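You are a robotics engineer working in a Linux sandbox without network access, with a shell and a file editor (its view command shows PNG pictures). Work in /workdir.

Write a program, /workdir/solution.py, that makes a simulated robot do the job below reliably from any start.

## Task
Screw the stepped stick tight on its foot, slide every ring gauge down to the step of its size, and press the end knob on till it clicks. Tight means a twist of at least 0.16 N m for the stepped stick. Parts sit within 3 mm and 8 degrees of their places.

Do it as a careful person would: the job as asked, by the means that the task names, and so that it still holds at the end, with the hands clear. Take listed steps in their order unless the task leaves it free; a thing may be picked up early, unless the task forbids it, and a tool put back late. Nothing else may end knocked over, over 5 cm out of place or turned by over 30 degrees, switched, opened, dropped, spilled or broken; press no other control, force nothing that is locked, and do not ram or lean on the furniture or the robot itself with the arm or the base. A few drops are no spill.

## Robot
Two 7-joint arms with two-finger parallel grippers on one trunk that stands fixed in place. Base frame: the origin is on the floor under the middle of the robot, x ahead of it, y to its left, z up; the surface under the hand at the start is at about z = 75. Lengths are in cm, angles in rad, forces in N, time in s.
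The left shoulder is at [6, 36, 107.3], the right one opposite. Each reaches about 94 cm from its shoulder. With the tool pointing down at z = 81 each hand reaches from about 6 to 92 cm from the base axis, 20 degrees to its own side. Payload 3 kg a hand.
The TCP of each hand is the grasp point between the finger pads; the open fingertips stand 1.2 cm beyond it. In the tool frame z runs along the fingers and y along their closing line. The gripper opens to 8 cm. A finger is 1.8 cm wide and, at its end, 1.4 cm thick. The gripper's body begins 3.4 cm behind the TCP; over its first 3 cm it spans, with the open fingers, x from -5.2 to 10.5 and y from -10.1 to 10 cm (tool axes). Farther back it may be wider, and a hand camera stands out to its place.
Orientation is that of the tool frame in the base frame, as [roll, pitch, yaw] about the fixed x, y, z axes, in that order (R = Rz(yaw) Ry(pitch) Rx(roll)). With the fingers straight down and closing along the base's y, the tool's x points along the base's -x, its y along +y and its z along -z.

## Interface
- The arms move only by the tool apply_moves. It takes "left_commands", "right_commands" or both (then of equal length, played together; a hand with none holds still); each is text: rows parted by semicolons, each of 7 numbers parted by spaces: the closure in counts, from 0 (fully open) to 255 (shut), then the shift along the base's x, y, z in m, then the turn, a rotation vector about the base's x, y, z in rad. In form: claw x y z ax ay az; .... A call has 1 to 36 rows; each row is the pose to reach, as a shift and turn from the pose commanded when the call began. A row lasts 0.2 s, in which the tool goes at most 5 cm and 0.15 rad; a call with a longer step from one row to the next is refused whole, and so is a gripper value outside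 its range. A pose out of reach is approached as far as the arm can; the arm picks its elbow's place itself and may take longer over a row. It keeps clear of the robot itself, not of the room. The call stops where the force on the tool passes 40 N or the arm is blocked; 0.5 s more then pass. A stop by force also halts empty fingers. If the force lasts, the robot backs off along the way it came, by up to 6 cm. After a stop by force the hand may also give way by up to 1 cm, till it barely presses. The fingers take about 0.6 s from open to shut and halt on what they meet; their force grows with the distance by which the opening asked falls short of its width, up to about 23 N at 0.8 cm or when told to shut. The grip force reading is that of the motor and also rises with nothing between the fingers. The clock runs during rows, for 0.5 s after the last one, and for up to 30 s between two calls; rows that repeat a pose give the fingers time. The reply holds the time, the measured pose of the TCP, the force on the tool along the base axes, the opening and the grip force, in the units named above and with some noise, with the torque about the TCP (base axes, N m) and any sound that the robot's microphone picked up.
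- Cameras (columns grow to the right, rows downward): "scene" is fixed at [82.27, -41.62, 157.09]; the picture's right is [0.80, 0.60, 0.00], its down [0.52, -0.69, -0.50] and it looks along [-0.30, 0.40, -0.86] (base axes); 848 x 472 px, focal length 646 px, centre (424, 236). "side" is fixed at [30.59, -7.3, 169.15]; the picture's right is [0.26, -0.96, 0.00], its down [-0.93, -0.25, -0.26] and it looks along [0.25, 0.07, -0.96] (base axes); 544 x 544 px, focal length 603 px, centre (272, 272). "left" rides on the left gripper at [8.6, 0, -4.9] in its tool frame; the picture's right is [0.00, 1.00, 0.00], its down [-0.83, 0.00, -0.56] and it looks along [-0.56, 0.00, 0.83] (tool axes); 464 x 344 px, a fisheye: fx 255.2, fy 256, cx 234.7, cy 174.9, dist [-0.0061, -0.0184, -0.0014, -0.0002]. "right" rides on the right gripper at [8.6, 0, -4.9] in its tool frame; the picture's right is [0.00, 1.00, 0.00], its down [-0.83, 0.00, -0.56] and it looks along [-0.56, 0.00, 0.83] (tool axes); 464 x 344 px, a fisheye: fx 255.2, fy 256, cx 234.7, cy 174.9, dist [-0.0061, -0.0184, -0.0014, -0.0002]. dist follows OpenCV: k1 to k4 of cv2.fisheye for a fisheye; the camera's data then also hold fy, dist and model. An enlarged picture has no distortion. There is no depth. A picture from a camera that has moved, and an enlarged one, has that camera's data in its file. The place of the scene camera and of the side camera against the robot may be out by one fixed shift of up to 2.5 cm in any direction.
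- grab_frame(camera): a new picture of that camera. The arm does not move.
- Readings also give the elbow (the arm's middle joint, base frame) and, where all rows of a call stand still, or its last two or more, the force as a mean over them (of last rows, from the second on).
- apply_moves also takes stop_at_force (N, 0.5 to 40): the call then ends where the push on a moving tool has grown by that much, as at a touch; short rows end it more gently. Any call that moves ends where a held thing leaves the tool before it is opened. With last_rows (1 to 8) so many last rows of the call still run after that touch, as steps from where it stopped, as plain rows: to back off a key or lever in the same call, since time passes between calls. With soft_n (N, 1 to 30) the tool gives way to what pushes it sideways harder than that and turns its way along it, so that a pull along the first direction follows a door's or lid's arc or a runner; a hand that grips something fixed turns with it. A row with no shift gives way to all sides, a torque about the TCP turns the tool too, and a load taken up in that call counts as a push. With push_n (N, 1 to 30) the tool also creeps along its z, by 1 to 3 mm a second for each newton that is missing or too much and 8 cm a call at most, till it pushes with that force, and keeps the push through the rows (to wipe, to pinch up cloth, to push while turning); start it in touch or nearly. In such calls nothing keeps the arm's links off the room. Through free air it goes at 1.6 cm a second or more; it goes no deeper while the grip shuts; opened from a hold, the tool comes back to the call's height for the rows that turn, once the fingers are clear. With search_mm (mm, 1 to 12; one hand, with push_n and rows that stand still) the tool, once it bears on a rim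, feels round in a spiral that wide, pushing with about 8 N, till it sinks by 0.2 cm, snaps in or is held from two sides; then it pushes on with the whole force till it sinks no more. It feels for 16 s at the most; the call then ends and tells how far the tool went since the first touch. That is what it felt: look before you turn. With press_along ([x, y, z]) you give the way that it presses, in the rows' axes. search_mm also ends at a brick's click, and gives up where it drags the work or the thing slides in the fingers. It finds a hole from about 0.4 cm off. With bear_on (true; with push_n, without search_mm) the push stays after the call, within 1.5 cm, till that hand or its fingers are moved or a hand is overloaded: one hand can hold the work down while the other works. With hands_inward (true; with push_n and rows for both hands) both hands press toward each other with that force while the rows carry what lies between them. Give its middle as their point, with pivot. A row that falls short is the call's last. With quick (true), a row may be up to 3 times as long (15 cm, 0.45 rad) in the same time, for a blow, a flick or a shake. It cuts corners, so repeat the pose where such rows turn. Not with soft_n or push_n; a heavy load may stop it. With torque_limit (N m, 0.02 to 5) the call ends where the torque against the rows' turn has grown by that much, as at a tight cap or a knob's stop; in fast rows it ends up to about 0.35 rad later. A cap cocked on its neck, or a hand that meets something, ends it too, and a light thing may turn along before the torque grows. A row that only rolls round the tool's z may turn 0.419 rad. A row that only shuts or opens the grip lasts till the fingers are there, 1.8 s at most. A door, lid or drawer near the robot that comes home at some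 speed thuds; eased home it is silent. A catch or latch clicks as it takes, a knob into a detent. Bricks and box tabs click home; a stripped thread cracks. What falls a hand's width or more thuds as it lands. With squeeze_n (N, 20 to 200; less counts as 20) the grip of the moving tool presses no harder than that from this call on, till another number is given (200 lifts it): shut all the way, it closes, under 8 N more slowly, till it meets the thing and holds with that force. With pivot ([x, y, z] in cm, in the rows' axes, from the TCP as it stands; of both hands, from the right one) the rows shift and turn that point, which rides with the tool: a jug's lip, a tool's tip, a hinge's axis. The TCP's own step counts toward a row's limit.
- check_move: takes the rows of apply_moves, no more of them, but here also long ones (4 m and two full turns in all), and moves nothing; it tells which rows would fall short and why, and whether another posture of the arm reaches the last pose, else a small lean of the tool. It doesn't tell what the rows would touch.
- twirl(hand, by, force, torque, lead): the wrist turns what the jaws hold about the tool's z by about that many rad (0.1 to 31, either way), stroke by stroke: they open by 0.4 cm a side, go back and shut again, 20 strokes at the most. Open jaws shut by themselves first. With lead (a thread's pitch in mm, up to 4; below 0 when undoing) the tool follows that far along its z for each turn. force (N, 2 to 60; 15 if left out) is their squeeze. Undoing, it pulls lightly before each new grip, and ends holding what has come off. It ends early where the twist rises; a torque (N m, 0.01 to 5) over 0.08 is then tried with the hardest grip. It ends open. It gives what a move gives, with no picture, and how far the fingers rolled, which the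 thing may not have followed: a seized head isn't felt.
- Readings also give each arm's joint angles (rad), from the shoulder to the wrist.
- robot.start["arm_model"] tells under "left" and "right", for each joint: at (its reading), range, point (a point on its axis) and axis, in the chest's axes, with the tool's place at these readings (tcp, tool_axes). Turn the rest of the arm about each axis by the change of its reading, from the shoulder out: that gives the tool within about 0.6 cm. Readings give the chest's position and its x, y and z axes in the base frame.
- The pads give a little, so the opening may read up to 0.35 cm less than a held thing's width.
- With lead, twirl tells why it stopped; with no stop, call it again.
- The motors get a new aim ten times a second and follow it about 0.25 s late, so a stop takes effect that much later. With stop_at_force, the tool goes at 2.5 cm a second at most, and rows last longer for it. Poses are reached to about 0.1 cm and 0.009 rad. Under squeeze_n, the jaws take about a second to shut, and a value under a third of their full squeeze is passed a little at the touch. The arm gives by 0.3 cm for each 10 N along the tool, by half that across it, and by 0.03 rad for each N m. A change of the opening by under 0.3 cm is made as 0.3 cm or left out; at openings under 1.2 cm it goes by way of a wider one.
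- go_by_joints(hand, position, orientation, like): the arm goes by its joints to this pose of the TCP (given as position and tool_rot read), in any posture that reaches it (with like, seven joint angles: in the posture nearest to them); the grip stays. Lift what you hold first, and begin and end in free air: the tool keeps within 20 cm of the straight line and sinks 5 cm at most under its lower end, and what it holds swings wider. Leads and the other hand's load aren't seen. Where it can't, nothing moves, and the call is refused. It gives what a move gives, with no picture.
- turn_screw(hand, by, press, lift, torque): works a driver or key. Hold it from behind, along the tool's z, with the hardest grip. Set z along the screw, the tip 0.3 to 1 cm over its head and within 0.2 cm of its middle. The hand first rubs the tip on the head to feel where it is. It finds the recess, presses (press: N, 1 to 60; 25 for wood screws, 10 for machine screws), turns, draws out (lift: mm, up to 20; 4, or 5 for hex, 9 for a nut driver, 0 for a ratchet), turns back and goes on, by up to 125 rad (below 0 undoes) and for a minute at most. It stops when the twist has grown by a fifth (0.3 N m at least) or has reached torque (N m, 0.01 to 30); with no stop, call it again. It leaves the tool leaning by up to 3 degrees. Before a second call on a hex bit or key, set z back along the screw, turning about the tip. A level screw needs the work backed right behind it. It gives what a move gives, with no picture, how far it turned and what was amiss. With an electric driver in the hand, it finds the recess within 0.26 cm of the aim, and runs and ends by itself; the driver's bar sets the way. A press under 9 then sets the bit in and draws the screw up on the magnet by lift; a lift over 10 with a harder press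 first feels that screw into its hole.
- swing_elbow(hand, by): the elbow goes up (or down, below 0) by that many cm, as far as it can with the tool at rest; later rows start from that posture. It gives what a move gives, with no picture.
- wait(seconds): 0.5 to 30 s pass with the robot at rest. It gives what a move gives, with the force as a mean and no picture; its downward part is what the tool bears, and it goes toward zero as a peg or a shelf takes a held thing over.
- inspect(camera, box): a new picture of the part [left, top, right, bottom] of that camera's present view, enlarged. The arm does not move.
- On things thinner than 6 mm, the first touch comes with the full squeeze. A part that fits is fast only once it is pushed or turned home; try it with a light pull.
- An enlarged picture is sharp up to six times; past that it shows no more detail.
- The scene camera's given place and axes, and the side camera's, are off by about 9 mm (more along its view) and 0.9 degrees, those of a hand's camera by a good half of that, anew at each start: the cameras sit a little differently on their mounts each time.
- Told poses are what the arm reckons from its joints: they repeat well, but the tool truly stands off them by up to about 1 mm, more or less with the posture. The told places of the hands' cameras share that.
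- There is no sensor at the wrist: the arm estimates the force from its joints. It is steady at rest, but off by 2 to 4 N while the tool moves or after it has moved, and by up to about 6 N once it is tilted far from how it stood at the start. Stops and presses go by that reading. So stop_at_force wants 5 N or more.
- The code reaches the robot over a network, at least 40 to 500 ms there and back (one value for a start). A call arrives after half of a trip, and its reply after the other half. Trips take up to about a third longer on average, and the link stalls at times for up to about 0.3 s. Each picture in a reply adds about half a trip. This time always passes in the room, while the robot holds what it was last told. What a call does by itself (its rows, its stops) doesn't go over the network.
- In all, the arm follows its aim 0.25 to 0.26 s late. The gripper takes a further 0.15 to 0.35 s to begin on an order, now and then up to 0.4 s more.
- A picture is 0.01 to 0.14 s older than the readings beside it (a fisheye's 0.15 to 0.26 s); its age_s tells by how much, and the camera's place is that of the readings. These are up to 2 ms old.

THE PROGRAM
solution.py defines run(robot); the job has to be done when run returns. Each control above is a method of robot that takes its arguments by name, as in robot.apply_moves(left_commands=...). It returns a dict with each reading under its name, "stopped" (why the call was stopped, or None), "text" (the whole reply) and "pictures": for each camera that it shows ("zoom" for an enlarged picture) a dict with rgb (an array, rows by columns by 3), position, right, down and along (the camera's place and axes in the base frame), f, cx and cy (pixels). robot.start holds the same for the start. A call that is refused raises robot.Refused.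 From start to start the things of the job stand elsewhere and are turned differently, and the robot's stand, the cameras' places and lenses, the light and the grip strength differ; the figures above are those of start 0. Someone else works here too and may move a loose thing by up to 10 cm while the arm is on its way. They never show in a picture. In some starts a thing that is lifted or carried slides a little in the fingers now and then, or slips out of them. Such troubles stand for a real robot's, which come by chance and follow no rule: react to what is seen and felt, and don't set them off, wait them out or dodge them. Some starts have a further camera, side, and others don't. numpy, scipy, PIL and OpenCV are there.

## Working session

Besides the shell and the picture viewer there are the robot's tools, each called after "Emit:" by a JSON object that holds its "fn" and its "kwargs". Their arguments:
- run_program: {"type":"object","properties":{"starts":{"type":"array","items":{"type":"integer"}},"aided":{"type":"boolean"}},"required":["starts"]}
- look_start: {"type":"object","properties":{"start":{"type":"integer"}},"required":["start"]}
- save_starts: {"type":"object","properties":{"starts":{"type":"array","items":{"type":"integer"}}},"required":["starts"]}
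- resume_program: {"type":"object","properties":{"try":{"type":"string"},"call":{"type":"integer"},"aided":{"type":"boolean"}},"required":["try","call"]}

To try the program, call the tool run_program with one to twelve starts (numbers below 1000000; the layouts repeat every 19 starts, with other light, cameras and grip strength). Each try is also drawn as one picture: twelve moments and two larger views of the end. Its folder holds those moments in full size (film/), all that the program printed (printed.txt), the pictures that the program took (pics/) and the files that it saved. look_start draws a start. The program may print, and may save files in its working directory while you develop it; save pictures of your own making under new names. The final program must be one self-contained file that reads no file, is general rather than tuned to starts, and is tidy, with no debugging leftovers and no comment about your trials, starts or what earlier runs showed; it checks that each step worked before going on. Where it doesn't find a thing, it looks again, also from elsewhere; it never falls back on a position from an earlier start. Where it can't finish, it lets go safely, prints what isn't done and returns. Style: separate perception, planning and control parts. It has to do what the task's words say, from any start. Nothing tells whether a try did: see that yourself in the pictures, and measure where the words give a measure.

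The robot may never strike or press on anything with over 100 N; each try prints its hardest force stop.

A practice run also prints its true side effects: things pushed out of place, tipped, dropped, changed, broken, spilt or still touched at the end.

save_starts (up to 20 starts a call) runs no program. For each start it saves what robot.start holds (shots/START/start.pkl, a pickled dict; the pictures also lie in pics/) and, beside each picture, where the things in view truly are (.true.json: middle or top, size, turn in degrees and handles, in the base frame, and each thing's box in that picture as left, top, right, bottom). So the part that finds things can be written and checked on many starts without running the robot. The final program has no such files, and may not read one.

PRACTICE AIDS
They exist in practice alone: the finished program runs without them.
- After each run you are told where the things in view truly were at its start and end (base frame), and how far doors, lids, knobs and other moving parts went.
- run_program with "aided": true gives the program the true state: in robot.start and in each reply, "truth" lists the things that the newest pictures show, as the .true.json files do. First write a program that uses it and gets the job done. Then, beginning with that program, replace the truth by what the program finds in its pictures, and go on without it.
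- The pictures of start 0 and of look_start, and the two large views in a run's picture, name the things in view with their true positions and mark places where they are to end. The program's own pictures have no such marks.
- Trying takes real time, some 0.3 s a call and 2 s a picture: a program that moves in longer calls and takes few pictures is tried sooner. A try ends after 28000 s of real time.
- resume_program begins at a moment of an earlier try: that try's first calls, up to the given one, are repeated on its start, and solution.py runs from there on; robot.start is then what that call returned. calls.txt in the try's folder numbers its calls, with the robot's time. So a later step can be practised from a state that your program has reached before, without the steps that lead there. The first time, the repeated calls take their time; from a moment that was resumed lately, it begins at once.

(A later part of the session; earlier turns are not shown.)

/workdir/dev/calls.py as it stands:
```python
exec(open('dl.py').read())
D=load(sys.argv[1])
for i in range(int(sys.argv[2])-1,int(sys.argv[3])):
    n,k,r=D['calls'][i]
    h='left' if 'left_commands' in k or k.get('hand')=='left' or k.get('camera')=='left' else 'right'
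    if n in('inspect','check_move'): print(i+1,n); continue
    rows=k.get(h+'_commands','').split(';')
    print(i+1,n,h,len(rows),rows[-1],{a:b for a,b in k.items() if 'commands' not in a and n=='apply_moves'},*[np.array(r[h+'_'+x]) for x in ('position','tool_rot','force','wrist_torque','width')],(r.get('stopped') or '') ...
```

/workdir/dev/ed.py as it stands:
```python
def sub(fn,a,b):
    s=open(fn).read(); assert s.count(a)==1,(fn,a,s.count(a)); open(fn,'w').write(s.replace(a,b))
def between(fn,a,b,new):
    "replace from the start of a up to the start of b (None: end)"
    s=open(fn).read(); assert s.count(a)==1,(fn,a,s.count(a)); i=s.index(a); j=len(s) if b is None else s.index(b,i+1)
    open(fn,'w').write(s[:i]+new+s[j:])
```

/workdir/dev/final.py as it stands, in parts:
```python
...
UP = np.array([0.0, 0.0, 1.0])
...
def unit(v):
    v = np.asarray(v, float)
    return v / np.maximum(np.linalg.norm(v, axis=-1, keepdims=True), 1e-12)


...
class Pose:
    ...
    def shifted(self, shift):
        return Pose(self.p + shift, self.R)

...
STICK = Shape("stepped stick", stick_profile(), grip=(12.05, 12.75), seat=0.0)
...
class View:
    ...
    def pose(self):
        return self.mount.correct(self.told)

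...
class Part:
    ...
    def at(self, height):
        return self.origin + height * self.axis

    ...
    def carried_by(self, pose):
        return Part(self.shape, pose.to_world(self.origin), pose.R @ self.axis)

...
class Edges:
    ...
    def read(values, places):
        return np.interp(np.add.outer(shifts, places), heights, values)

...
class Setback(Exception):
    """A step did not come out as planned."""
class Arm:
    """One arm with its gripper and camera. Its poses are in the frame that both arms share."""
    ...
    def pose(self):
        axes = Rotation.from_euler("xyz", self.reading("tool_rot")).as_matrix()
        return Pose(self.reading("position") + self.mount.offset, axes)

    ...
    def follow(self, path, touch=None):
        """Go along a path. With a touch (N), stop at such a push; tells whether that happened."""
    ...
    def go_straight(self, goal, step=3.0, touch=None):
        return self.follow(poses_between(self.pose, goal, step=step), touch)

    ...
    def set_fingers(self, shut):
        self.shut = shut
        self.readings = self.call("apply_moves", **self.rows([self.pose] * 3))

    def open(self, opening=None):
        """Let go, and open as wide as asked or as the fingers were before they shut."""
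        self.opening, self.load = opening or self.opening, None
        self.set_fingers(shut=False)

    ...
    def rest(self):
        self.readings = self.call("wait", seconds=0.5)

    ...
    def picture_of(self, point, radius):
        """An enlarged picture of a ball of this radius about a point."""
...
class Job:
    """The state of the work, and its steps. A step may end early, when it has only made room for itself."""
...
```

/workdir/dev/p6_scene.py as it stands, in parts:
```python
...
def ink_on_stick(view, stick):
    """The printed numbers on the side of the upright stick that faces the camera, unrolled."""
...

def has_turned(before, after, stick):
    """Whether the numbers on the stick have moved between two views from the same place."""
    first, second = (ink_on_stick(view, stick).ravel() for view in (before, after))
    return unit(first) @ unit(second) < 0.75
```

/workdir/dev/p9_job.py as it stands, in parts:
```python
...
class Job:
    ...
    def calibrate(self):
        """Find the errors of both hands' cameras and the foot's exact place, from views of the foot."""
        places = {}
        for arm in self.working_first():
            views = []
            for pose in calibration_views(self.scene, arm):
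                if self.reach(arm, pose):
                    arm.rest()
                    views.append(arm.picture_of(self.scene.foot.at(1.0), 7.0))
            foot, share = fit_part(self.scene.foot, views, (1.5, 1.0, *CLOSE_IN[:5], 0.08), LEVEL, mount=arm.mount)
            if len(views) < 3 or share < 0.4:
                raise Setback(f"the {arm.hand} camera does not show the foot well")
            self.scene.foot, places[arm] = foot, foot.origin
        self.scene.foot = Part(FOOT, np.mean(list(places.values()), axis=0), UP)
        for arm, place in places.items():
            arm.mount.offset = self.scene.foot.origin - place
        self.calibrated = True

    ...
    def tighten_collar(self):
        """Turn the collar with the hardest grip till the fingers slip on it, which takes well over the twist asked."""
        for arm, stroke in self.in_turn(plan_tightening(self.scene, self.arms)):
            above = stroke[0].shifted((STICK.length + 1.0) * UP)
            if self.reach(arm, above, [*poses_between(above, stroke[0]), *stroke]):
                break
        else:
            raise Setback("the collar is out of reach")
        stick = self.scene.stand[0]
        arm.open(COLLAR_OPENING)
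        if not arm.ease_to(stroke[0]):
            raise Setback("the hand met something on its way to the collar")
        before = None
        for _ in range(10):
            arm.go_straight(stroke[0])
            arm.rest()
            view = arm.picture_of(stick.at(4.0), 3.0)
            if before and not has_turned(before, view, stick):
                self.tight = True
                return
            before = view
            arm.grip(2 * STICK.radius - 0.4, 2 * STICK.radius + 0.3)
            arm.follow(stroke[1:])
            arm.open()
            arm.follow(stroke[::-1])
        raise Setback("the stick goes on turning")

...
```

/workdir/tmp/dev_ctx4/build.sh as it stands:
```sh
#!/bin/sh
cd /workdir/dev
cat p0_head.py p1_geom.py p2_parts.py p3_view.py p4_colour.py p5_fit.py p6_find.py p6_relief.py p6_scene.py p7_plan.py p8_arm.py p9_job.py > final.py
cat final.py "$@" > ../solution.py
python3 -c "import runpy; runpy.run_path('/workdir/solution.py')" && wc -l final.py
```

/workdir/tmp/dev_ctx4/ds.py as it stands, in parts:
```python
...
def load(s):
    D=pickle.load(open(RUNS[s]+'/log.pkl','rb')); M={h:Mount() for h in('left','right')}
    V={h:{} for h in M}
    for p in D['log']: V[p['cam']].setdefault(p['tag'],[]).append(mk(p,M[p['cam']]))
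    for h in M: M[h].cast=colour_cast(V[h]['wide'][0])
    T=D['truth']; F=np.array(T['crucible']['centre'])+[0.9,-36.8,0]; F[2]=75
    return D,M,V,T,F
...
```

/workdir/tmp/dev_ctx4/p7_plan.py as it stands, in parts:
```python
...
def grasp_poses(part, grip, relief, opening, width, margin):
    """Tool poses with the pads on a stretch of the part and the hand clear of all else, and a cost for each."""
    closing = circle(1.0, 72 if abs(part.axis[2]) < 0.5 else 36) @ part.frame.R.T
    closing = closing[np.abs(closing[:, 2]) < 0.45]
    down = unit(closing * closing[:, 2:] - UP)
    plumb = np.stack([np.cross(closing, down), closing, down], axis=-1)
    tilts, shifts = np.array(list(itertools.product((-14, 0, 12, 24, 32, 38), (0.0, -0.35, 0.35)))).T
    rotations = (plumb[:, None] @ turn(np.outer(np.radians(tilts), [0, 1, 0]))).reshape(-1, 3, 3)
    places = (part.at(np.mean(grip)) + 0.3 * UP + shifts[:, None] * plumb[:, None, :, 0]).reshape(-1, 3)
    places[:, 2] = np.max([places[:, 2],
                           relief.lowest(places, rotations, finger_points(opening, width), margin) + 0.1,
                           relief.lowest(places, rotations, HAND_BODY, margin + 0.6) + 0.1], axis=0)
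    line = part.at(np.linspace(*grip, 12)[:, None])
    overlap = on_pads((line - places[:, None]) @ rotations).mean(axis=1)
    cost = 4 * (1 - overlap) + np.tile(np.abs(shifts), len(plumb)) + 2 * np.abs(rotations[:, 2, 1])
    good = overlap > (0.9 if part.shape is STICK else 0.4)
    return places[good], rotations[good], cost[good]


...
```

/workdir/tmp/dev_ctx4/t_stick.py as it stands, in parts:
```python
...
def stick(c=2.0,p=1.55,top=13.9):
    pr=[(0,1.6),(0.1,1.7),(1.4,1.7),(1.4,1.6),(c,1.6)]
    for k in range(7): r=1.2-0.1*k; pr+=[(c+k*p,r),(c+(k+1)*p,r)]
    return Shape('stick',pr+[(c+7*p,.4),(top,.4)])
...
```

```bash
cd /workdir/dev; python3 - <<'E'
from ed import *
s=open('p6_scene.py').read()
i=s.index('def has_turned')
s=s[:i]+'''def has_turned(before, after, stick):
    """Whether the numbers on the stick have moved between two views from about the same place."""
    def pattern(ink, shift=(0, 0)):
        ink = np.roll(ink, shift, axis=(1, 2))[:, 4:-4, 4:-4]
        return unit((ink - ink.mean(axis=2, keepdims=True)).ravel())

    first, second = pattern(ink_on_stick(before, stick)), ink_on_stick(after, stick)
    return max(first @ pattern(second, shift) for shift in itertools.product(range(-4, 5), repeat=2)) < 0.7
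'''
open('p6_scene.py','w').write(s)
sub('p9_job.py','''        before = None
        for _ in range(10):
            arm.go_straight(stroke[0])
            arm.rest()
            view = arm.picture_of(stick.at(4.0), 3.0)
            if before and not has_turned(before, view, stick):
                self.tight = True
                return
            before = view
''','''        views = []
        for strokes_made in range(10):
            arm.go_straight(stroke[0])
            arm.rest()
            views.append(arm.picture_of(stick.at(4.0), 3.0))
            if strokes_made >= 2 and not has_turned(*views[-2:], stick):
                self.tight = True
                return
''')
sub('p9_job.py','''            arm.follow(stroke[::-1])
''','''            arm.follow(pose.shifted(0.6 * UP) for pose in stroke[::-1])
''')
E
python3 calls.py 038_start51 346 351 | cut -c1-200;  python3 calls.py 038_start51 408 412 | cut -c1-200; grep -l "left the tool" ../runs/*/printed.txt; cat p7_plan.py
```

```text
346 apply_moves right 3 255 0.00000 0.00000 0.00000 0.00000 0.00000 0.00000 {} [ 53.98 -18.    76.63] [ 3.14 -0.67  1.22] [2.2 1.  0.9] [-0.05  0.23  0.05] 2.04 
347 apply_moves right 4 255 0.00000 0.00000 0.02000 0.00000 -0.00000 0.00000 {} [ 54.   -17.99  78.56] [ 3.14 -0.67  1.22] [ 1.8 -0.7 -0.3] [-0.03  0.05 -0.09] 2.04 
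348 check_move
349 apply_moves right 28 255 0.05784 0.12187 0.07685 -0.91008 -1.41717 2.22760 {} [59.77 -5.85 86.26] [ 3.14  0.6  -2.36] [ 1.  -1.9 -0.6] [ 0.09  0.09 -0.01] 2.04 
350 apply_moves right 28 255 0.05799 0.12233 0.07670 -1.42061 -0.90122 2.23297 {} [60.49 -4.44 87.14] [-2.9   0.56 -1.97] [ 1.3 -0.5 -1.6] [ 0.09  0.   -0.17] 0.0 stopped in row 3 (right hand): the he
351 wait right 1  {} [60.46 -4.41 87.14] [-2.9   0.57 -1.98] [ 1.5 -0.6 -1.6] [ 0.08  0.07 -0.16] 0.0 
408 apply_moves right 3 255 0.00000 0.00000 0.00000 0.00000 0.00000 0.00000 {} [62.22 -3.81 77.58] [ 3.14 -0.66 -0.17] [-0.1 -1.4  1.5] [ 0.3   0.06 -0.16] 2.04 
409 apply_moves right 4 255 0.00000 0.00000 0.02000 -0.00000 0.00000 0.00000 {} [62.2  -3.82 79.56] [ 3.14 -0.66 -0.17] [-0.2 -2.   1.6] [ 0.18  0.12 -0.02] 2.04 
410 check_move
411 apply_moves right 15 255 0.03359 0.10169 0.14320 -0.00000 0.00000 0.51928 {} [63.5   0.15 88.03] [ 3.14 -0.64  0.03] [-1.4 -1.9  0.5] [ 0.14 -0.13 -0.05] 0.0 stopped in row 6 (right hand): the hel
412 wait right 1  {} [63.51  0.14 88.05] [ 3.14 -0.64  0.03] [-1.5 -1.9  0.7] [ 0.09 -0.12 -0.11] 0.0 
../runs/023_start19/printed.txt
../runs/024_start21/printed.txt
../runs/027_start34/printed.txt
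../runs/029_start29/printed.txt
../runs/032_start45/printed.txt
../runs/038_start51/printed.txt

# ======================================================================================================
# Planning
# ======================================================================================================

HEADINGS = np.radians(np.arange(-180, 180, 10))
MOST_DROP = 3.5
THREADING_TILT = np.radians(38)


def stacked(poses):
    return np.array([pose.p for pose in poses]), np.array([pose.R for pose in poses])


def by_cost(cost, count):
    """The indices of the lowest finite costs, the lowest first."""
    return [k for k in np.argsort(cost)[:count] if np.isfinite(cost[k])]


def strain(arm, places, rotations):
    """A cost for N tool poses that grows toward the limits of the arm's reach, and is infinite beyond."""
    joints, reached = arm.kinematics.elbow_up(places, rotations)
    return np.where(reached, 5 * np.maximum(0.45 - arm.kinematics.slack(joints), 0), np.inf)


def off_easy_heading(arm, headings):
    """How far headings are from the one at which the hand points away from its own shoulder."""
    return np.abs(wrap(headings + 0.35 * arm.side))


def hand_cloud(opening, load=None):
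    """Points on the whole hand and on what it holds."""
    held = [load.frame.to_world(load.shape.sparse_surface)] if load else []
    return np.vstack([HAND_BODY, finger_points(opening, 0.1), *held])


def is_clear(relief, poses, cloud, margin=1.0):
    places, rotations = stacked(poses)
    return bool(np.all(relief.lowest(places, rotations, cloud, margin) + 0.2 < places[:, 2]))


def forearm_is_clear(kinematics, relief, postures):
    """For each posture whether the elbow and the forearm keep off the walls and all that is on the table."""
    joints = kinematics.forward(postures)[2]
    elbow, wrist = joints[:, 3, None], joints[:, 4, None]
    middles = elbow + np.linspace(0, 1, len(FOREARM))[:, None] * (wrist - elbow)
    lower_half = unit(np.vstack([circle(1.0, 8), circle(1.0, 8) - UP, -UP]))
    points = middles[:, :, None] + FOREARM[:, None, None] * lower_half - UP
    return np.all(relief.top_under(points, 2.6) < points[..., 2], axis=(1, 2))


def elbow_astray(arm):
    """How far an arm's elbow is from where it would be if it were right up."""
    kinematics = arm.kinematics
    usual = kinematics.elbow_up(*kinematics.forward(arm.joints)[:2])[0][0]
    return float(np.linalg.norm(np.subtract(*kinematics.forward([usual, arm.joints])[2][:, 3])))


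def swivels(kinematics, relief, cloud, joints):
    """The postures that an arm can change to with the hand and the forearm clear, the most usual first.

    There are none while the first and the third joint are in line."""
    if abs(joints[1]) < 0.1:
        return
    for posture in kinematics.swivelled(joints):
        between = np.linspace(joints, posture, 7)
        sway = [Pose(p, R) for p, R in zip(*kinematics.forward(between)[:2])]
        if is_clear(relief, sway, cloud) and forearm_is_clear(kinematics, relief, between[2:]).all():
            yield posture


def plan_legs(arm, relief, cloud, path, beyond):
    """A path in legs that keep the forearm clear, also on a further path; or None.

    Each leg comes with the posture that the arm is to take before it, if it is to change."""
    kinematics, whole = arm.kinematics, [*path, *beyond]
    postures = kinematics.along(arm.joints, whole)
    if postures is None:
        return None
    clear = forearm_is_clear(kinematics, relief, postures)
    if clear.all():
        return [(None, path)]
    latest, plans = min(np.argmin(clear), len(path)), []
    for cut in {latest, latest * 2 // 3, latest // 3, 0}:
        for posture in swivels(kinematics, relief, cloud, postures[cut - 1] if cut else arm.joints):
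            after = kinematics.along(posture, whole[cut:])
            if after is not None and forearm_is_clear(kinematics, relief, after).all():
                plans.append((abs([posture, *after][-1][2]), [(None, path[:cut]), (posture, path[cut:])]))
                break
    return min(plans, key=lambda plan: plan[0])[1] if plans else None


def routes(start, goal, relief, cloud):
    """Paths from one pose to another that rise just clear of what lies between, the best first."""
    for margin, laps in itertools.product((1.6, 0.8), (0, 1, -1)):
        places, rotations = stacked([start, *poses_between(start, goal, laps, step=1.5, step_angle=0.06)])
        needed = ndimage.maximum_filter1d(relief.lowest(places, rotations, cloud, margin) + margin, 5)
        z = np.maximum(places[:, 2], needed)
        places[:, 2] = np.minimum(np.maximum.accumulate(z), np.maximum.accumulate(z[::-1])[::-1])
        if z.max() < TABLE + 60:
            kept = [0, *range(0, len(z) - 1, 2), -1, -1]
            corners = [start, *(Pose(places[k], rotations[k]) for k in kept), goal]
            yield [pose for a, b in zip(corners, corners[1:]) for pose in poses_between(a, b, step=3.2)]


def looking_at(arm, point, heading, tilt, distance, off_middle=0.0):
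    """The tool pose at which the arm's camera sees a point from a distance."""
    axes = tool_axes(np.radians(heading), np.radians(tilt))
    camera = axes @ arm.camera.R
    return Pose(point - unit(camera[:, 2] + off_middle * camera[:, 0]) * distance - axes @ arm.camera.p, axes)


def side_views(scene, arm):
    """Poses from which the arm's camera sees the whole stand from the side."""
    poses = [looking_at(arm, scene.foot.at(9.0), arm.side * heading, tilt, 20.0)
             for tilt in (-20, -8) for heading in (100, 140, 180, 60)]
    return [pose for pose in poses if is_clear(scene.relief(), [pose], hand_cloud(8.0))]


def calibration_views(scene, arm):
    """Poses that show the foot from near and far and from several sides."""
    poses = [looking_at(arm, scene.foot.at(1.0), arm.side * heading, *rest) for heading, *rest in
             [(0, 34, 32), (0, 34, 18), (30, 45, 20, 0.25), (90, 10, 19, -0.3), (180, 0, 20), (180, 0, 30, 0.3)]]
    return [pose for pose in poses if is_clear(scene.relief(), [pose], hand_cloud(0.0), margin=2.0)]


def held_tilt(held):
    """The tilt that the tool has when the part it holds is upright."""
    return float(np.arctan2(held.axis[0], -held.axis[2]))


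def as_held(part, pose):
    """A part in the frame of the tool. A ring is the same either way up, and is taken the way that suits."""
    held = part.seen_from(pose)
    return held.flipped() if part.shape.bore and not -0.9 < held_tilt(held) <= np.pi - 0.9 else held


@dataclass(frozen=True)
class Grasp:
    """A way to take a part: the tool's pose, the fingers' opening, and the least and most width that they shut to."""
    arm: "Arm"
    part: Part
    pose: Pose
    opening: float
    widths: tuple
    cost: float

    @property
    def held(self):
        return as_held(self.part, self.pose)


def grasp_poses(part, grip, closing, fingers, reliefs, margin):
    """Tool poses with the pads on a stretch of the part and the hand clear, and a cost for each.

    closing holds the lines that the fingers may close along; the reliefs are those without and with the part."""
    down = unit(closing * closing[:, 2:] - UP)
    plumb = np.stack([np.cross(closing, down), closing, down], axis=-1)
    tilts, shifts = np.array(list(itertools.product((-14, 0, 12, 24, 32, 38), (0.0, -0.35, 0.35)))).T
    rotations = (plumb[:, None] @ turn(np.outer(np.radians(tilts), [0, 1, 0]))).reshape(-1, 3, 3)
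    places = (part.at(np.mean(grip)) + 0.3 * UP + shifts[:, None] * plumb[:, None, :, 0]).reshape(-1, 3)
    if grip is STICK.grip:
        # Near the pads' corner, so that the shoulder of the next step passes their edge as the stick swings.
        toward_collar = -rotations[:, :, 0] * np.sign(rotations[:, :, 0] @ part.axis)[:, None] * part.lies
        places = part.at(np.mean(grip)) - 0.37 * toward_collar - 0.62 * rotations[:, :, 2]
    places[:, 2] = np.max([places[:, 2], reliefs[0].lowest(places, rotations, fingers, margin) + 0.18,
                           reliefs[1].lowest(places, rotations, HAND_BODY, margin + 0.6) + 0.1], axis=0)
    line = part.at(np.linspace(*grip, 12)[:, None])
    overlap = on_pads((line - places[:, None]) @ rotations).mean(axis=1)
    cost = 3 * (1 - overlap) + np.tile(np.abs(shifts), len(plumb)) + 2 * np.abs(rotations[:, 2, 1])
    good = overlap > (0.9 if part.shape is STICK else 0.4)
    return places[good], rotations[good], cost[good]


def best_tilt(shape):
    """A ring is best held aslant, so that the stick passes the hand."""
    return THREADING_TILT if shape.bore else 0.0


def plan_grasps(scene, arms, part, tilt=0.0, grip=None, shunned=(), askew=False):
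    """Ways to take a part from above, the best first. Those like the shunned ones come late.

    The fingers close square to the part's axis, or askew along any level line, which will do for moving it."""
    shape, grip, grasps = part.shape, grip or part.shape.grip, []
    reliefs, width = (scene.relief(shape), scene.relief()), 2 * shape.radius_at(np.mean(grip))
    closing, narrowest = circle(1.0, 72 if abs(part.axis[2]) < 0.5 else 36) @ part.frame.R.T, width
    if askew:
        closing, narrowest, width = circle(1.0, 36), min(width, shape.length), np.hypot(width, shape.length)
    closing, widths = closing[np.abs(closing[:, 2]) < 0.45], (narrowest - 0.4, width + (0.12 if shape is STICK else 0.3))
    for play, margin, risk in ((1.2, 0.4, 0.0), (0.7, 0.2, 1.0), (0.7, 0.0, 2.5)):
        fingers = finger_points(width + play, narrowest)
        places, rotations, cost = grasp_poses(part, grip, closing, fingers, reliefs, margin)
        if not len(cost):
            continue
        poses = [Pose(p, R) for p, R in zip(places, rotations)]
        tilts = (np.arcsin(rotations[:, 2, 0]) if shape is STICK or askew
                 else np.array([held_tilt(as_held(part, pose)) for pose in poses]))
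        cost += risk + 2.5 * np.abs(tilts - tilt)
        for failed in shunned:
            if failed.part.shape is shape:
                cost += 2.0 * np.abs(rotations[:, :, 1] @ failed.pose.R[:, 1]) ** 8
        for arm in arms:
            far_side = np.maximum(-arm.side * part.middle[1] / 15 + 0.5, 0)
            total = (cost + far_side + 0.2 * off_easy_heading(arm, np.arctan2(rotations[:, 1, 0], rotations[:, 0, 0]))
                     + np.maximum(strain(arm, places, rotations), strain(arm, places + 8 * UP, rotations)))
            grasps += [Grasp(arm, part, poses[k], width + play, widths, total[k]) for k in by_cost(total, 25)]
    return sorted(grasps, key=lambda grasp: grasp.cost)


def upright_axes(held, headings):
    """The tool's axes at these headings that hold a part upright."""
    axes = tool_axes(0.0, held_tilt(held))
    return turn(np.multiply.outer(headings, UP)) @ turn_onto(axes @ held.axis, UP) @ axes


def seating(scene, held, opening, headings):
    """Tool poses at these headings that hold a part in its place, and how far over each the hand must stop."""
    rotations = upright_axes(held, headings)
    places = scene.place_of(held.shape).origin - rotations @ held.origin
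    relief, width = scene.relief(held.shape), 2 * held.shape.radius_at(np.mean(held.shape.grip))
    lowest = np.maximum(relief.lowest(places, rotations, HAND_BODY, 1.6, off_stand=0.2) + 0.3,
                        relief.lowest(places, rotations, finger_points(opening, width), 0.4, off_stand=0.1) + 0.1)
    return places, rotations, np.maximum(lowest - places[:, 2], 0)


def can_be_seated(scene, grasp):
    """Whether a ring or the knob can go to its place just as it is grasped."""
    drop = seating(scene, grasp.held, grasp.opening, np.zeros(1))[2][0]
    return drop < MOST_DROP if grasp.part.shape.bore else drop < 0.2 and abs(held_tilt(grasp.held)) < 1.5


def entry_height(scene, shape):
    """How far over its place a part meets the stud or the stick's tip."""
    return STUD_TOP - BOSS_TOP if shape is STICK else STICK.length - shape.seat


def plan_hovering(scene, arm, held, opening, gap, turned=0.0):
    """Poses that hold a part in line with the stand, a gap over the stud or the tip, the best first.

    The best heading is the arm's easiest, turned by so much."""
    places, rotations, drops = seating(scene, held, opening, HEADINGS)
    above = places + (entry_height(scene, held.shape) + gap) * UP
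    cost = (drops + 0.5 * off_easy_heading(arm, HEADINGS - turned)
            + np.maximum(strain(arm, places, rotations), strain(arm, above, rotations)))
    return [Pose(above[k], rotations[k]) for k in by_cost(cost, 8) if drops[k] < MOST_DROP + 2]


def threading_hold(ring):
    """How a ring sits in the hand that threads it."""
    return Part(ring, np.zeros(3), UP).seen_from(Pose((RING_HEIGHT / 2 + 0.3) * UP, tool_axes(0.0, THREADING_TILT)))


def plan_lowering(scene, pose, held, opening):
    """How far over its place a held part is, and the lowest that the hand can bring it at this heading."""
    heading = np.arctan2(pose.R[1, 0], pose.R[0, 0])
    over = pose.to_world(held.origin)[2] - scene.place_of(held.shape).origin[2]
    return over, seating(scene, held, opening, np.array([heading]))[2][0]


def erecting_path(grasp):
    """The way from a grasp of the lying stick's top step to the stick standing on its collar."""
    stick, start = grasp.part, grasp.pose
    hinge = unit(np.cross(stick.axis, UP))
    rim = stick.origin - STICK.radius * np.cross(hinge, stick.axis)
    grip = stick.at(np.mean(STICK.grip))
    lean = turn_vector(turn_onto(start.R[:, 2], -UP))
    path = []
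    for share in np.linspace(0, 1, 25)[1:]:
        righted = turn(share * lean)
        place = rim + turn(share * stick.tilt * hinge) @ (grip - rim) + righted @ (start.p - grip)
        path.append(Pose(place, righted @ start.R))
    return path


def can_be_erected(scene, grasp):
    """Whether the stick stands already, or can swing upright between the pads with the hand clear all the way."""
    if not grasp.part.lies:
        return True
    return abs(grasp.pose.R[2, 1]) < 0.05 and is_clear(scene.relief(STICK), erecting_path(grasp)[2:], HAND_BODY)


def free_spots(scene, part):
    """Places on the bare table with room for the hand all around, the nearest to a part first."""
    grid, relief = Relief.grid, scene.relief(part.shape)
    room = ndimage.distance_transform_edt(relief.heights == 0)[::5, ::5] / grid.scale - part.shape.length / 2
    spots = grid.points()[::5, ::5]
    off_foot = np.linalg.norm((spots - scene.foot.origin)[..., :2], axis=-1)
    allowed = ((spots[..., 0] > 40) & (spots[..., 0] < scene.foot.origin[0] + 3) & (np.abs(spots[..., 1]) < 36)
               & (off_foot > 13 + part.shape.length / 2) & (room > 2.0))
    cost = np.linalg.norm(spots - part.middle, axis=-1) + 12 * np.maximum(4.5 - room, 0)
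    return [spots[row, column] for column, row in peaks(np.where(allowed, -cost, -999), -998, 5, 4)]


def at_rest(part):
    """How a part comes to lie when it is let go just over the bare table."""
    if part.shape is STICK and part.lies:
        return lying_stick(part, *STICK_RESTS[0])
    return Part(part.shape, np.append(part.middle[:2], TABLE), UP)


def plan_setting_down(scene, arm, held, opening):
    """Poses that lay a held part on a free spot: the stick as it is, the others as flat as the hand can."""
    now, relief = arm.pose, scene.relief(held.shape)
    heading = now.swing_and_twist()[1]
    if held.shape is STICK:
        rotations = turn(np.outer(HEADINGS - heading, UP)) @ now.R
    else:
        rotations = tool_axes(HEADINGS, np.clip(held_tilt(held), -0.25, THREADING_TILT + 0.05))
    plans = []
    for spot in free_spots(scene, held.carried_by(now)):
        places = spot - rotations @ held.middle
        places[:, 2] = relief.lowest(places, rotations, hand_cloud(opening, held), 0.6) + 0.05
        cost = (10 * (places[:, 2] - places[:, 2].min()) + 0.3 * np.abs(wrap(HEADINGS - heading))
                + strain(arm, places, rotations))
        plans += [Pose(places[k], rotations[k]) for k in by_cost(cost, 3) if places[k, 2] < places[:, 2].min() + 0.3]
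    return plans


COLLAR_OPENING = 5.0


def on_collar(foot, heading):
    """The tool pose that takes the collar with the pads' corners, leaned so that the camera passes the stick."""
    axes = turn(np.radians(11) * level(heading)) @ tool_axes(heading, np.radians(40))
    to_corner = axes @ [-np.sin(np.radians(40)), 0.0, np.cos(np.radians(40))]
    return Pose(foot.at(BOSS_TOP + 1.4) - 0.65 * to_corner - 0.25 * level(heading), axes)


def plan_tightening(scene, arms):
    """Strokes that turn the collar clockwise, each as an arm and its poses, the best first."""
    poses = [on_collar(scene.foot, heading) for heading in HEADINGS]
    places, rotations = stacked(poses)
    relief = scene.relief(STICK)
    blocked = places[:, 2] < np.maximum(relief.lowest(places, rotations, HAND_BODY, 0.8) + 0.1,
                                        relief.lowest(places, rotations, finger_points(COLLAR_OPENING), 0.2) + 0.1)
    plans = []
    for arm in arms:
        cost = np.where(blocked, np.inf, strain(arm, places, rotations) + 0.3 * off_easy_heading(arm, HEADINGS))
        for count, shortness in ((6, 0.0), (4, 1.5)):
            worst = np.max([np.roll(cost, back) for back in range(count)], axis=0) + shortness
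            plans += [(worst[k], arm, [on_collar(scene.foot, HEADINGS[k] - np.radians(2.5 * n))
                                       for n in range(4 * count - 3)]) for k in by_cost(worst, 3)]
    return [plan[1:] for plan in sorted(plans, key=lambda plan: plan[0])]
```

```bash
cd /workdir/dev; cat > stress.py <<'E'

# ---- dev: induced drops
import random as _rnd
_ins, _fol = Job.insert, Arm.follow
DROP = dict(armed=False, n=0, rng=None)
def _insert(self, arm, least, most):
    if DROP['rng'] is None: DROP['rng'] = _rnd.Random(int(abs(self.scene.foot.origin[0])*1000) + 7)
    sh = arm.load.shape
    DROP['armed'] = DROP['n'] < 7 and DROP['rng'].random() < (0.3 if sh.bore else 0.6)
    try: return _ins(self, arm, least, most)
    finally: DROP['armed'] = False
def _follow(self, path, touch=None):
    if not (DROP['armed'] and self.load): return _fol(self, path, touch)
    path = list(path); DROP['armed'] = False; DROP['n'] += 1
    _fol(self, path[:DROP['rng'].randint(1, len(path))], touch)
    name, where = self.load.shape.name, self.load.carried_by(self.pose).middle
    self.set_fingers(False); self.set_fingers(True)
    raise Setback('INDUCED drop of %s at %s' % (name, where.round(1)))
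Job.insert, Arm.follow = _insert, _follow
E
python3 - <<'E'
from ed import *
sub('p7_plan.py','''    closing, widths = closing[np.abs(closing[:, 2]) < 0.45], (narrowest - 0.4, width + (0.12 if shape is STICK else 0.3))
''','''    closing = closing[np.abs(closing[:, 2]) < 0.45]
    widths = narrowest - 0.4, width + (0.12 if shape is STICK else 0.3)
''')
E
./build.sh wrap.py stress.py; awk 'length>120{print FILENAME": "FNR}' p?_*.py
```

```text
2283 final.py
p9_job.py: 390
```

Emit:
{"fn": "run_program", "kwargs": {"starts": [64,57,59,60], "aided": true}}

```text
start 64: the program ran to its end; ended at 1258 s after 618 calls; force stops 0; side effects: none; picture: runs/039_start64/film.png
truly, at the start (base frame, cm): blue ring gauge middle [71.7, 12.6, 75.4], turned 51.0 degrees; orange ring gauge middle [48.4, 0.7, 75.4], turned 58.0 degrees; green ring gauge middle [52.2, 13.1, 75.4], turned 25.0 degrees; purple ring gauge middle [73.2, -6.9, 76.1], turned -59.0 degrees; yellow ring gauge middle [57.4, 14.8, 75.4], turned -48.0 degrees; red ring gauge middle [56.5, 1.6, 75.4], turned 24.0 degrees; teal ring gauge middle [57.1, -16.0, 76.4], turned 95.0 degrees; stepped stick middle [68.2, 28.4, 76.7], turned 151.0 degrees; end knob middle [75.1, 0.1, 75.9], turned 75.0 degrees; gauge board middle [64.4, -10.9, 75.8], turned -92.0 degrees; stick board middle [64.1, 23.5, 76.0], turned -96.0 degrees; crucible carriage middle [55.0, 43.0, 75.9], turned -93.0 degrees; crucible middle [64.6, 43.3, 76.8], turned -80.0 degrees
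truly, at the end (base frame, cm): blue ring gauge middle [65.5, 6.5, 78.9], turned 143.0 degrees; orange ring gauge middle [65.5, 6.5, 80.4], turned 58.0 degrees; green ring gauge middle [65.5, 6.5, 82.0], turned 30.0 degrees; purple ring gauge middle [65.5, 6.5, 83.6], turned -25.0 degrees; yellow ring gauge middle [65.5, 6.5, 85.2], turned 20.0 degrees; red ring gauge middle [65.5, 6.5, 86.8], turned 14.0 degrees; teal ring gauge middle [65.5, 6.5, 88.4], turned -25.0 degrees; stepped stick middle [65.5, 6.5, 83.6], turned 42.0 degrees; end knob middle [65.5, 6.5, 90.6], turned 86.0 degrees; crucible carriage middle [55.0, 43.0, 75.9], turned -93.0 degrees
ring gauge
 1078 #534    find_again p209 yellow 0.84 moved[-0.02 -0.1   0.  ] tilt 0.0 err[-0.02  0.07  0.05] tilt 0/0
 1084 #537    take left h-70 t38 c1.4 w2.04 z76.58
 1100 #543    find_in_hand p210 yellow 0.71 moved[0.04 0.12 0.11] tilt 1.9 err[-0.06  0.04  0.07] tilt 2/0
 1100 #543    axis_as_seen p210 [-0.04 -0.    0.  ]
 1106 #545      down 6.83 of 6.84  F [0.6 0.4 0.9] over 0.09
 1116 #550    find_on_stick p211 yellow 0.82 over 0.03 err[-0.03  0.08  0.08] tilt 1/1
 1116 #550 slide_on_ring red ring gauge
 1125 #554    find_again p212 red ri 0.95 moved[-0.07 -0.08  0.  ] tilt 0.0 err[-0.1   0.05  0.05] tilt 0/0
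 1131 #557    take left h10 t38 c1.7 w1.81 z76.52
 1138 #562    find_in_hand p213 red ri 0.79 moved[-0.01  0.04 -0.01] tilt 0.2 err[-0.15  0.1  -0.03] tilt 0/0
 1138 #562    axis_as_seen p213 [-0.02 -0.    0.  ]
 1144 #564      down 5.20 of 5.20  F [0.1 1.  0.8] over 0.08
 1153 #569    find_on_stick p214 red ri 0.86 over -0.04 err[-0.03  0.08  0.01] tilt 1/1
 1153 #569 slide_on_ring teal ring gauge
 1167 #576    find_again p215 teal r 0.83 moved[ 0.06 -0.07  0.  ] tilt 0.0 err[0.02 0.09 0.05] tilt 0/0
 1173 #579    take right h140 t38 c1.7 w1.63 z77.52
 1188 #585    find_in_hand p216 teal r 0.82 moved[-0.22  0.01  0.07] tilt 1.0 err[-0.09  0.12  0.08] tilt 1/0
 1188 #585    axis_as_seen p216 [-0.01 -0.02  0.  ]
 1193 #587      down 3.65 of 3.64  F [0.1 3.1 0.2] over 0.07
 1203 #592    find_on_stick p217 teal r 0.95 over -0.00 err[-0.01  0.08  0.05] tilt 2/1
 1203 #592 put_on_knob 
 1222 #600    find_again p218 end kn 0.58 moved[-0.1  -0.04  0.  ] tilt 0.0 err[-0.04  0.11  0.05] tilt 0/0
 1230 #603    take left h-30 t-0 c0.7 w1.76 z76.37
 1236 #608    find_in_hand p219 end kn 0.83 moved[0.01 0.05 0.02] tilt 0.6 err[-0.12  0.09  0.05] tilt 1/0
 1236 #608    axis_as_seen p219 [-0.02 -0.03  0.  ]
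 1240 #610      down 0.76 of 0.78  F [-0.7  1.4  0.2] over 1.27
 1242 #611     apply_moves stopped in row 2 (left hand): it sank and bears again, or is held from two sides; the commanded pose is now the measured one ['heard: snap']
 1242 #611    feel_down ['the left tool went since the first touch: [-0.06, 0.03, -0.76]', 'stopped in row 2 (left hand): it sank and bears again, or is held from two sides; the commanded pose is now the measured one']
 1252 #616    find_on_stick p220 end kn 0.73 over 0.01 err[-0.04  0.07  0.01] tilt 0/0
Done: the stick is tight, and the rings and the knob are on.
 1258 #618 END pics 221 cpu 144 elbow ymax 45 ymin -40 zmin 111

start 57: the program ran to its end; ended at 969 s after 480 calls; force stops 0; side effects: none; picture: runs/039_start57/film.png
truly, at the start (base frame, cm): blue ring gauge middle [50.5, -13.8, 75.4], turned -95.0 degrees; orange ring gauge middle [49.8, 3.5, 75.4], turned -21.0 degrees; green ring gauge middle [73.9, -21.5, 75.4], turned -85.0 degrees; purple ring gauge middle [59.6, 3.8, 75.4], turned -52.0 degrees; yellow ring gauge middle [74.7, -12.7, 75.4], turned 111.0 degrees; red ring gauge middle [67.7, 1.2, 76.0], turned -16.0 degrees; teal ring gauge middle [57.2, -5.3, 75.4], turned 13.0 degrees; stepped stick middle [67.3, 21.9, 76.6], turned 115.0 degrees; end knob middle [72.0, 8.5, 75.9], turned 79.0 degrees; stick board middle [60.7, 15.8, 76.0], turned -90.0 degrees; crucible middle [64.6, 33.3, 76.8], turned -80.0 degrees; gauge leaflet middle [87.9, -4.6, 88.3], turned -89.0 degrees; gauge board middle [63.5, -20.5, 75.8], turned -90.0 degrees; crucible carriage middle [55.0, 33.0, 75.9], turned -93.0 degrees; plaster flask middle [64.5, 42.0, 78.3], turned -90.0 degrees; flask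 chock middle [64.5, 42.0, 76.2], turned -90.0 degrees
truly, at the end (base frame, cm): blue ring gauge middle [65.5, -3.5, 78.9], turned -161.0 degrees; orange ring gauge middle [65.5, -3.5, 80.4], turned -40.0 degrees; green ring gauge middle [65.5, -3.5, 82.0], turned -53.0 degrees; purple ring gauge middle [65.5, -3.5, 83.6], turned -83.0 degrees; yellow ring gauge middle [65.5, -3.5, 85.2], turned 142.0 degrees; red ring gauge middle [65.5, -3.5, 86.8], turned -27.0 degrees; teal ring gauge middle [65.5, -3.5, 88.4], turned 43.0 degrees; stepped stick middle [65.5, -3.5, 83.6], turned 7.0 degrees; end knob middle [65.5, -3.5, 90.6], turned -63.0 degrees; flask cradle middle [55.0, 41.5, 76.3], turned -86.0 degrees; crucible carriage middle [55.0, 33.0, 75.9], turned -93.0 degrees
 752 #363 slide_on_ring red ring gauge
  760 #367    find_again p112 red ri 0.91 moved[0.04 0.02 0.  ] tilt 0.0 err[0.01 0.1  0.05] tilt 0/0
  766 #370    take right h-10 t38 c1.7 w1.86 z76.63
  772 #375    find_in_hand p113 red ri 0.81 moved[ 0.    0.13 -0.03] tilt 0.5 err[-0.04  0.06 -0.05] tilt 0/0
  772 #375    axis_as_seen p113 [-0.02 -0.01  0.  ]
  777 #377      down 5.20 of 5.22  F [0.9 0.4 0.1] over 0.10
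  787 #382    find_on_stick p114 red ri 0.86 over 0.02 err[0.02 0.05 0.07] tilt 0/1
  787 #382 slide_on_ring teal ring gauge
  795 #386    find_again p115 teal r 0.80 moved[0.04 0.03 0.  ] tilt 0.0 err[0.08 0.03 0.05] tilt 0/0
  800 #389    take right h-20 t38 c1.5 w1.68 z76.62
  807 #394    find_in_hand p116 teal r 0.77 moved[0.05 0.07 0.12] tilt 1.6 err[0.07 0.02 0.06] tilt 2/0
  807 #394    axis_as_seen p116 [-0.02 -0.04  0.  ]
  811 #396      down 3.56 of 3.58  F [1.1 0.  0. ] over 0.10
  821 #401    find_on_stick p117 teal r 0.85 over 0.02 err[0.   0.05 0.07] tilt 3/1
  821 #401 put_on_knob 
  834 #408    find_again p118 end kn 0.83 moved[ 0.1  -0.15  0.  ] tilt 0.0 err[ 0.13 -0.01  0.05] tilt 0/0
  841 #411    take left h-140 t-0 c0.4 w1.83 z76.46
  849 #415     apply_moves None ['heard: thud']
Setback: INDUCED drop of end knob at [69.3  3.4 88.2].
  850 #416 recover 
  855 #419 survey 
  860 #423    find_on_stick p119 end kn 0.08 over -0.41 err[-3.76 -6.86 14.29] tilt 0/0
  897 #454    read_scene p137 foot [65.54 -3.46 75.  ] end  [69.3  3.3 76. ] 0 MISSING []
  897 #454 put_on_knob 
  932 #461    find_again p138 end kn 0.86 moved[0.02 0.05 0.  ] tilt 0.0 err[ 0.02 -0.01  0.05] tilt 0/0
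  940 #464    take left h20 t0 c0.4 w1.80 z76.80
  946 #469    find_in_hand p139 end kn 0.76 moved[-0.01 -0.02 -0.02] tilt 0.5 err[ 0.06  0.13 -0.05] tilt 1/0
  946 #469    axis_as_seen p139 [0.05 0.01 0.  ]
  948 #471      down 0.78 of 0.77  F [ 1.1 -0.7  0.4] over 1.24
  953 #472     apply_moves stopped in row 2 (left hand): it sank and bears again, or is held from two sides; the commanded pose is now the measured one ['heard: snap']
  953 #472    feel_down ['the left tool went since the first touch: [-0.15, 0.05, -1.03]', 'stopped in row 2 (left hand): it sank and bears again, or is held from two sides; the commanded pose is now the measured one']
  963 #477    find_on_stick p140 end kn 0.74 over -0.00 err[ 0.02  0.01 -0.  ] tilt 0/0
Done: the stick is tight, and the rings and the knob are on.
  969 #480 END pics 141 cpu 89 elbow ymax 41 ymin -47 zmin 117

start 59: the program ran to its end; ended at 1038 s after 638 calls; force stops 1, the hardest at 40 N; side effects: none; picture: runs/039_start59/film.png
truly, at the start (base frame, cm): blue ring gauge middle [48.9, 3.9, 75.4], turned -106.0 degrees; orange ring gauge middle [63.9, -21.1, 76.4], turned 163.0 degrees; green ring gauge middle [58.3, -31.8, 75.4], turned -121.0 degrees; purple ring gauge middle [70.2, -12.3, 75.4], turned 136.0 degrees; yellow ring gauge middle [70.7, -19.9, 75.4], turned 144.0 degrees; red ring gauge middle [38.9, -13.5, 75.4], turned -41.0 degrees; teal ring gauge middle [69.7, 7.3, 75.4], turned 27.0 degrees; stepped stick middle [72.0, 3.5, 76.2], turned 97.0 degrees; end knob middle [65.9, 3.7, 75.9], turned -160.0 degrees; gauge board middle [57.3, -17.3, 75.8], turned -80.0 degrees; stick board middle [58.5, 13.5, 76.0], turned -90.0 degrees; crucible middle [59.6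, 33.3, 76.8], turned -80.0 degrees; crucible carriage middle [50.0, 33.0, 75.9], turned -93.0 degrees; plaster flask middle [59.5, 42.0, 78.3], turned -90.0 degrees; flask chock middle [59.5, 42.0, 76.2], turned -90.0 degrees; flask cradle middle [50.0, 41.5, 76.3], turned -86.0 degrees
truly, at the end (base frame, cm): blue ring gauge middle [60.5, -3.5, 78.9], turned -127.0 degrees; orange ring gauge middle [94.4, -60.1, 75.4], turned -125.0 degrees; green ring gauge middle [58.3, -31.8, 75.4], turned -121.0 degrees; purple ring gauge middle [70.2, -12.3, 75.4], turned 136.0 degrees; yellow ring gauge middle [70.3, -21.0, 75.4], turned 129.0 degrees; red ring gauge middle [38.9, -13.5, 75.4], turned -41.0 degrees; teal ring gauge middle [69.7, 7.3, 75.4], turned 27.0 degrees; stepped stick middle [60.5, -3.5, 83.6], turned 151.0 degrees; end knob middle [65.9, 3.7, 75.9], turned -160.0 degrees; crucible carriage middle [50.0, 33.0, 75.9], turned -93.0 degrees; flask cradle middle [50.0, 41.5, 76.3], turned -86.0 degrees; plaster flask middle [59.5, 42.0, 78.3], turned -90.0 degrees; crucible middle [59.6, 33.3, 76.8], turned -80.0 degrees
k: the hand has no room to take the orange ring gauge.
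  745 #437 recover 
  767 #440 survey 
  773 #444    find_on_stick p191 orange 0.00 over 2.40 err[-33.86  56.58   7.45] tilt 0/180
  806 #485    read_scene p220 foot [60.54 -3.52 75.  ] oran [ 94.5 -60.3  75.4] 0; gree [ 58.4 -31.9  75.4] 0; purp [ 70.3 -12.4  75.4] 0; yell [ 70.4 -21.   75.4] 0; red  [ 38.8 -13.6  75.4] 0; teal [69.7  7.3 75.4] 0; end  [66.   3.7 76. ] 0 MISSING []
  806 #485 slide_on_ring orange ring gauge
  806 #485 put_aside orange ring gauge
Setback: the hand has no room to take the orange ring gauge.
  806 #485 recover 
  834 #488 survey 
  841 #492    find_on_stick p221 orange 0.00 over 4.55 err[-33.86  56.58   9.6 ] tilt 0/180
  875 #532    read_scene p249 foot [60.54 -3.52 75.  ] gree [ 58.4 -31.9  75.4] 0; purp [ 70.3 -12.4  75.4] 0; yell [ 70.4 -21.1  75.4] 0; red  [ 38.9 -13.5  75.4] 0; teal [69.7  7.3 75.4] 0; end  [66.   3.7 76. ] 0 MISSING ['orange ring gauge']
  875 #532 slide_on_ring orange ring gauge
Setback: the orange ring gauge is not to be seen.
  875 #532 recover 
  897 #535 survey 
  906 #540    find_on_stick p250 orange 0.00 over -0.50 err[-33.86  56.58   4.55] tilt 0/180
  942 #581    read_scene p278 foot [60.54 -3.52 75.  ] oran [ 94.5 -60.2  75.4] 0; gree [ 58.3 -32.   75.4] 0; purp [ 70.3 -12.4  75.4] 0; yell [ 70.3 -21.   75.4] 0; red  [ 39.  -13.5  75.4] 0; teal [69.7  7.3 75.4] 0; end  [66.   3.7 76. ] 0 MISSING []
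  942 #581 slide_on_ring orange ring gauge
  942 #581 put_aside orange ring gauge
Setback: the hand has no room to take the orange ring gauge.
  942 #581 recover 
  965 #584 survey 
  970 #588    find_on_stick p279 orange 0.00 over 8.95 err[-33.86  56.58  14.  ] tilt 0/180
 1002 #629    read_scene p308 foot [60.54 -3.52 75.  ] oran [ 94.5 -60.2  75.4] 0; gree [ 58.4 -31.9  75.4] 0; purp [ 70.3 -12.4  75.4] 0; yell [ 70.3 -21.   75.4] 0; red  [ 38.9 -13.6  75.4] 0; teal [69.7  7.3 75.4] 0; end  [66.   3.7 76. ] 0 MISSING []
 1002 #629 slide_on_ring orange ring gauge
 1002 #629 put_aside orange ring gauge
Setback: the hand has no room to take the orange ring gauge.
 1002 #629 recover 
 1027 #632 recover 
Not done: sliding down the orange ring gauge, sliding down the green ring gauge, sliding down the purple ring gauge, sliding down the yellow ring gauge, sliding down the red ring gauge, sliding down the teal ring gauge, putting on the end knob, pressing the end knob till it clicks.
 1038 #638 END pics 309 cpu 218 elbow ymax 39 ymin -50 zmin 118

start 60: the program ran to its end; ended at 1684 s after 948 calls; force stops 0; side effects: none; picture: runs/039_start60/film.png
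truly, at the start (base frame, cm): blue ring gauge middle [65.6, 1.0, 76.0], turned -89.0 degrees; orange ring gauge middle [50.6, 6.8, 75.4], turned 139.0 degrees; green ring gauge middle [74.0, -10.3, 75.4], turned 50.0 degrees; purple ring gauge middle [70.8, -23.0, 75.4], turned -9.0 degrees; yellow ring gauge middle [45.8, -22.4, 75.4], turned -166.0 degrees; red ring gauge middle [62.3, -14.6, 76.4], turned -27.0 degrees; teal ring gauge middle [44.6, -4.5, 75.4], turned -148.0 degrees; stepped stick middle [69.2, 14.0, 76.7], turned -29.0 degrees; end knob middle [72.9, 2.6, 75.9], turned 128.0 degrees; stick board middle [60.3, 18.3, 76.0], turned -94.0 degrees; gauge leaflet middle [88.1, 9.6, 88.3], turned -91.0 degrees; gauge board middle [63.5, -10.5, 75.8], turned -90.0 degrees; crucible middle [64.6, 43.3, 76.8], turned -80.0 degrees; crucible carriage middle [55.0, 43.0, 75.9], turned -93.0 degrees; plaster flask middle [64.5, 52.0, 78.3], turned -90.0 degrees; flask chock middle [64.5, 52.0, 76.2], turned -90.0 degrees
truly, at the end (base frame, cm): 
0    take right h-10 t38 c1.6 w1.64 z76.60
 1430 #804     apply_moves None ['heard: thud']
Setback: INDUCED drop of teal ring gauge at [60.1  3.6 88.8].
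 1432 #805 recover 
 1436 #808 survey 
 1444 #812    find_on_stick p307 teal r 0.00 over 2.65 err[20.91 10.96 15.7 ] tilt 0/0
 1458 #829 take_posture right [ 0.96 -0.28 -0.57] -> [ 0.4  -0.24 -0.06] at [ 58. -19. 115.]
 1482 #849    read_scene p329 foot [65.51  6.46 75.  ] teal [60.2  3.5 75.4] 0; end  [72.9  2.6 76. ] 0 MISSING []
 1482 #849 slide_on_ring teal ring gauge
 1511 #854    find_again p330 teal r 0.91 moved[0.04 0.01 0.  ] tilt 0.0 err[15.68  8.05  0.05] tilt 0/0
 1516 #857    take left h-140 t-14 c5.8 w1.64 z76.48
 1530 #863    find_in_hand p331 teal r 0.93 moved[-0.08  0.01  0.02] tilt 0.8 err[20.86 10.97 17.34] tilt 1/0
 1530 #863    axis_as_seen p331 [0.01 0.03 0.  ]
 1533 #865      down 2.12 of 3.59 TOUCH F [0.  0.4 1.8] over 1.55
 1544 #870    find_on_stick p332 teal r 0.80 over -0.01 err[-0.09 -0.04 -1.56] tilt 2/1
 1544 #870 put_on_knob 
 1551 #874    find_again p333 end kn 0.81 moved[0.04 0.02 0.  ] tilt 0.0 err[ 0.08 -0.    0.05] tilt 0/0
 1557 #877    take left h-160 t-0 c0.8 w1.76 z76.46
 1563 #881     apply_moves None ['heard: thud']
Setback: INDUCED drop of end knob at [72.5  2.9 86.3].
 1564 #882 recover 
 1569 #885 survey 
 1574 #889    find_on_stick p334 end kn 0.12 over -0.35 err[-7.39  3.86 14.35] tilt 0/0
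 1610 #920    read_scene p352 foot [65.51  6.46 75.  ] end  [72.5  2.8 76. ] 0 MISSING []
 1610 #920 put_on_knob 
 1641 #927    find_again p353 end kn 0.80 moved[0.04 0.02 0.  ] tilt 0.0 err[-0.39  0.22  0.05] tilt 0/0
 1648 #930    take left h-160 t0 c0.8 w1.76 z76.87
 1660 #936    find_in_hand p354 end kn 0.86 moved[-0.07  0.02 -0.09] tilt 0.5 err[-7.37  3.88 17.27] tilt 0/0
 1660 #936    axis_as_seen p354 [0.01 0.   0.  ]
 1663 #938      down 0.87 of 0.83  F [0.7 0.9 1.9] over 1.21
 1667 #939     apply_moves stopped in row 2 (left hand): it sank and bears again, or is held from two sides; the commanded pose is now the measured one ['heard: snap']
 1667 #939    feel_down ['the left tool went since the first touch: [-0.17, 0.05, -0.87]', 'stopped in row 2 (left hand): it sank and bears again, or is held from two sides; the commanded pose is now the measured one']
 1678 #945    find_on_stick p355 end kn 0.34 over -0.16 err[ 0.01 -0.04 -0.16] tilt 0/0
Done: the stick is tight, and the rings and the knob are on.
 1684 #948 END pics 356 cpu 238 elbow ymax 43 ymin -40 zmin 103
```

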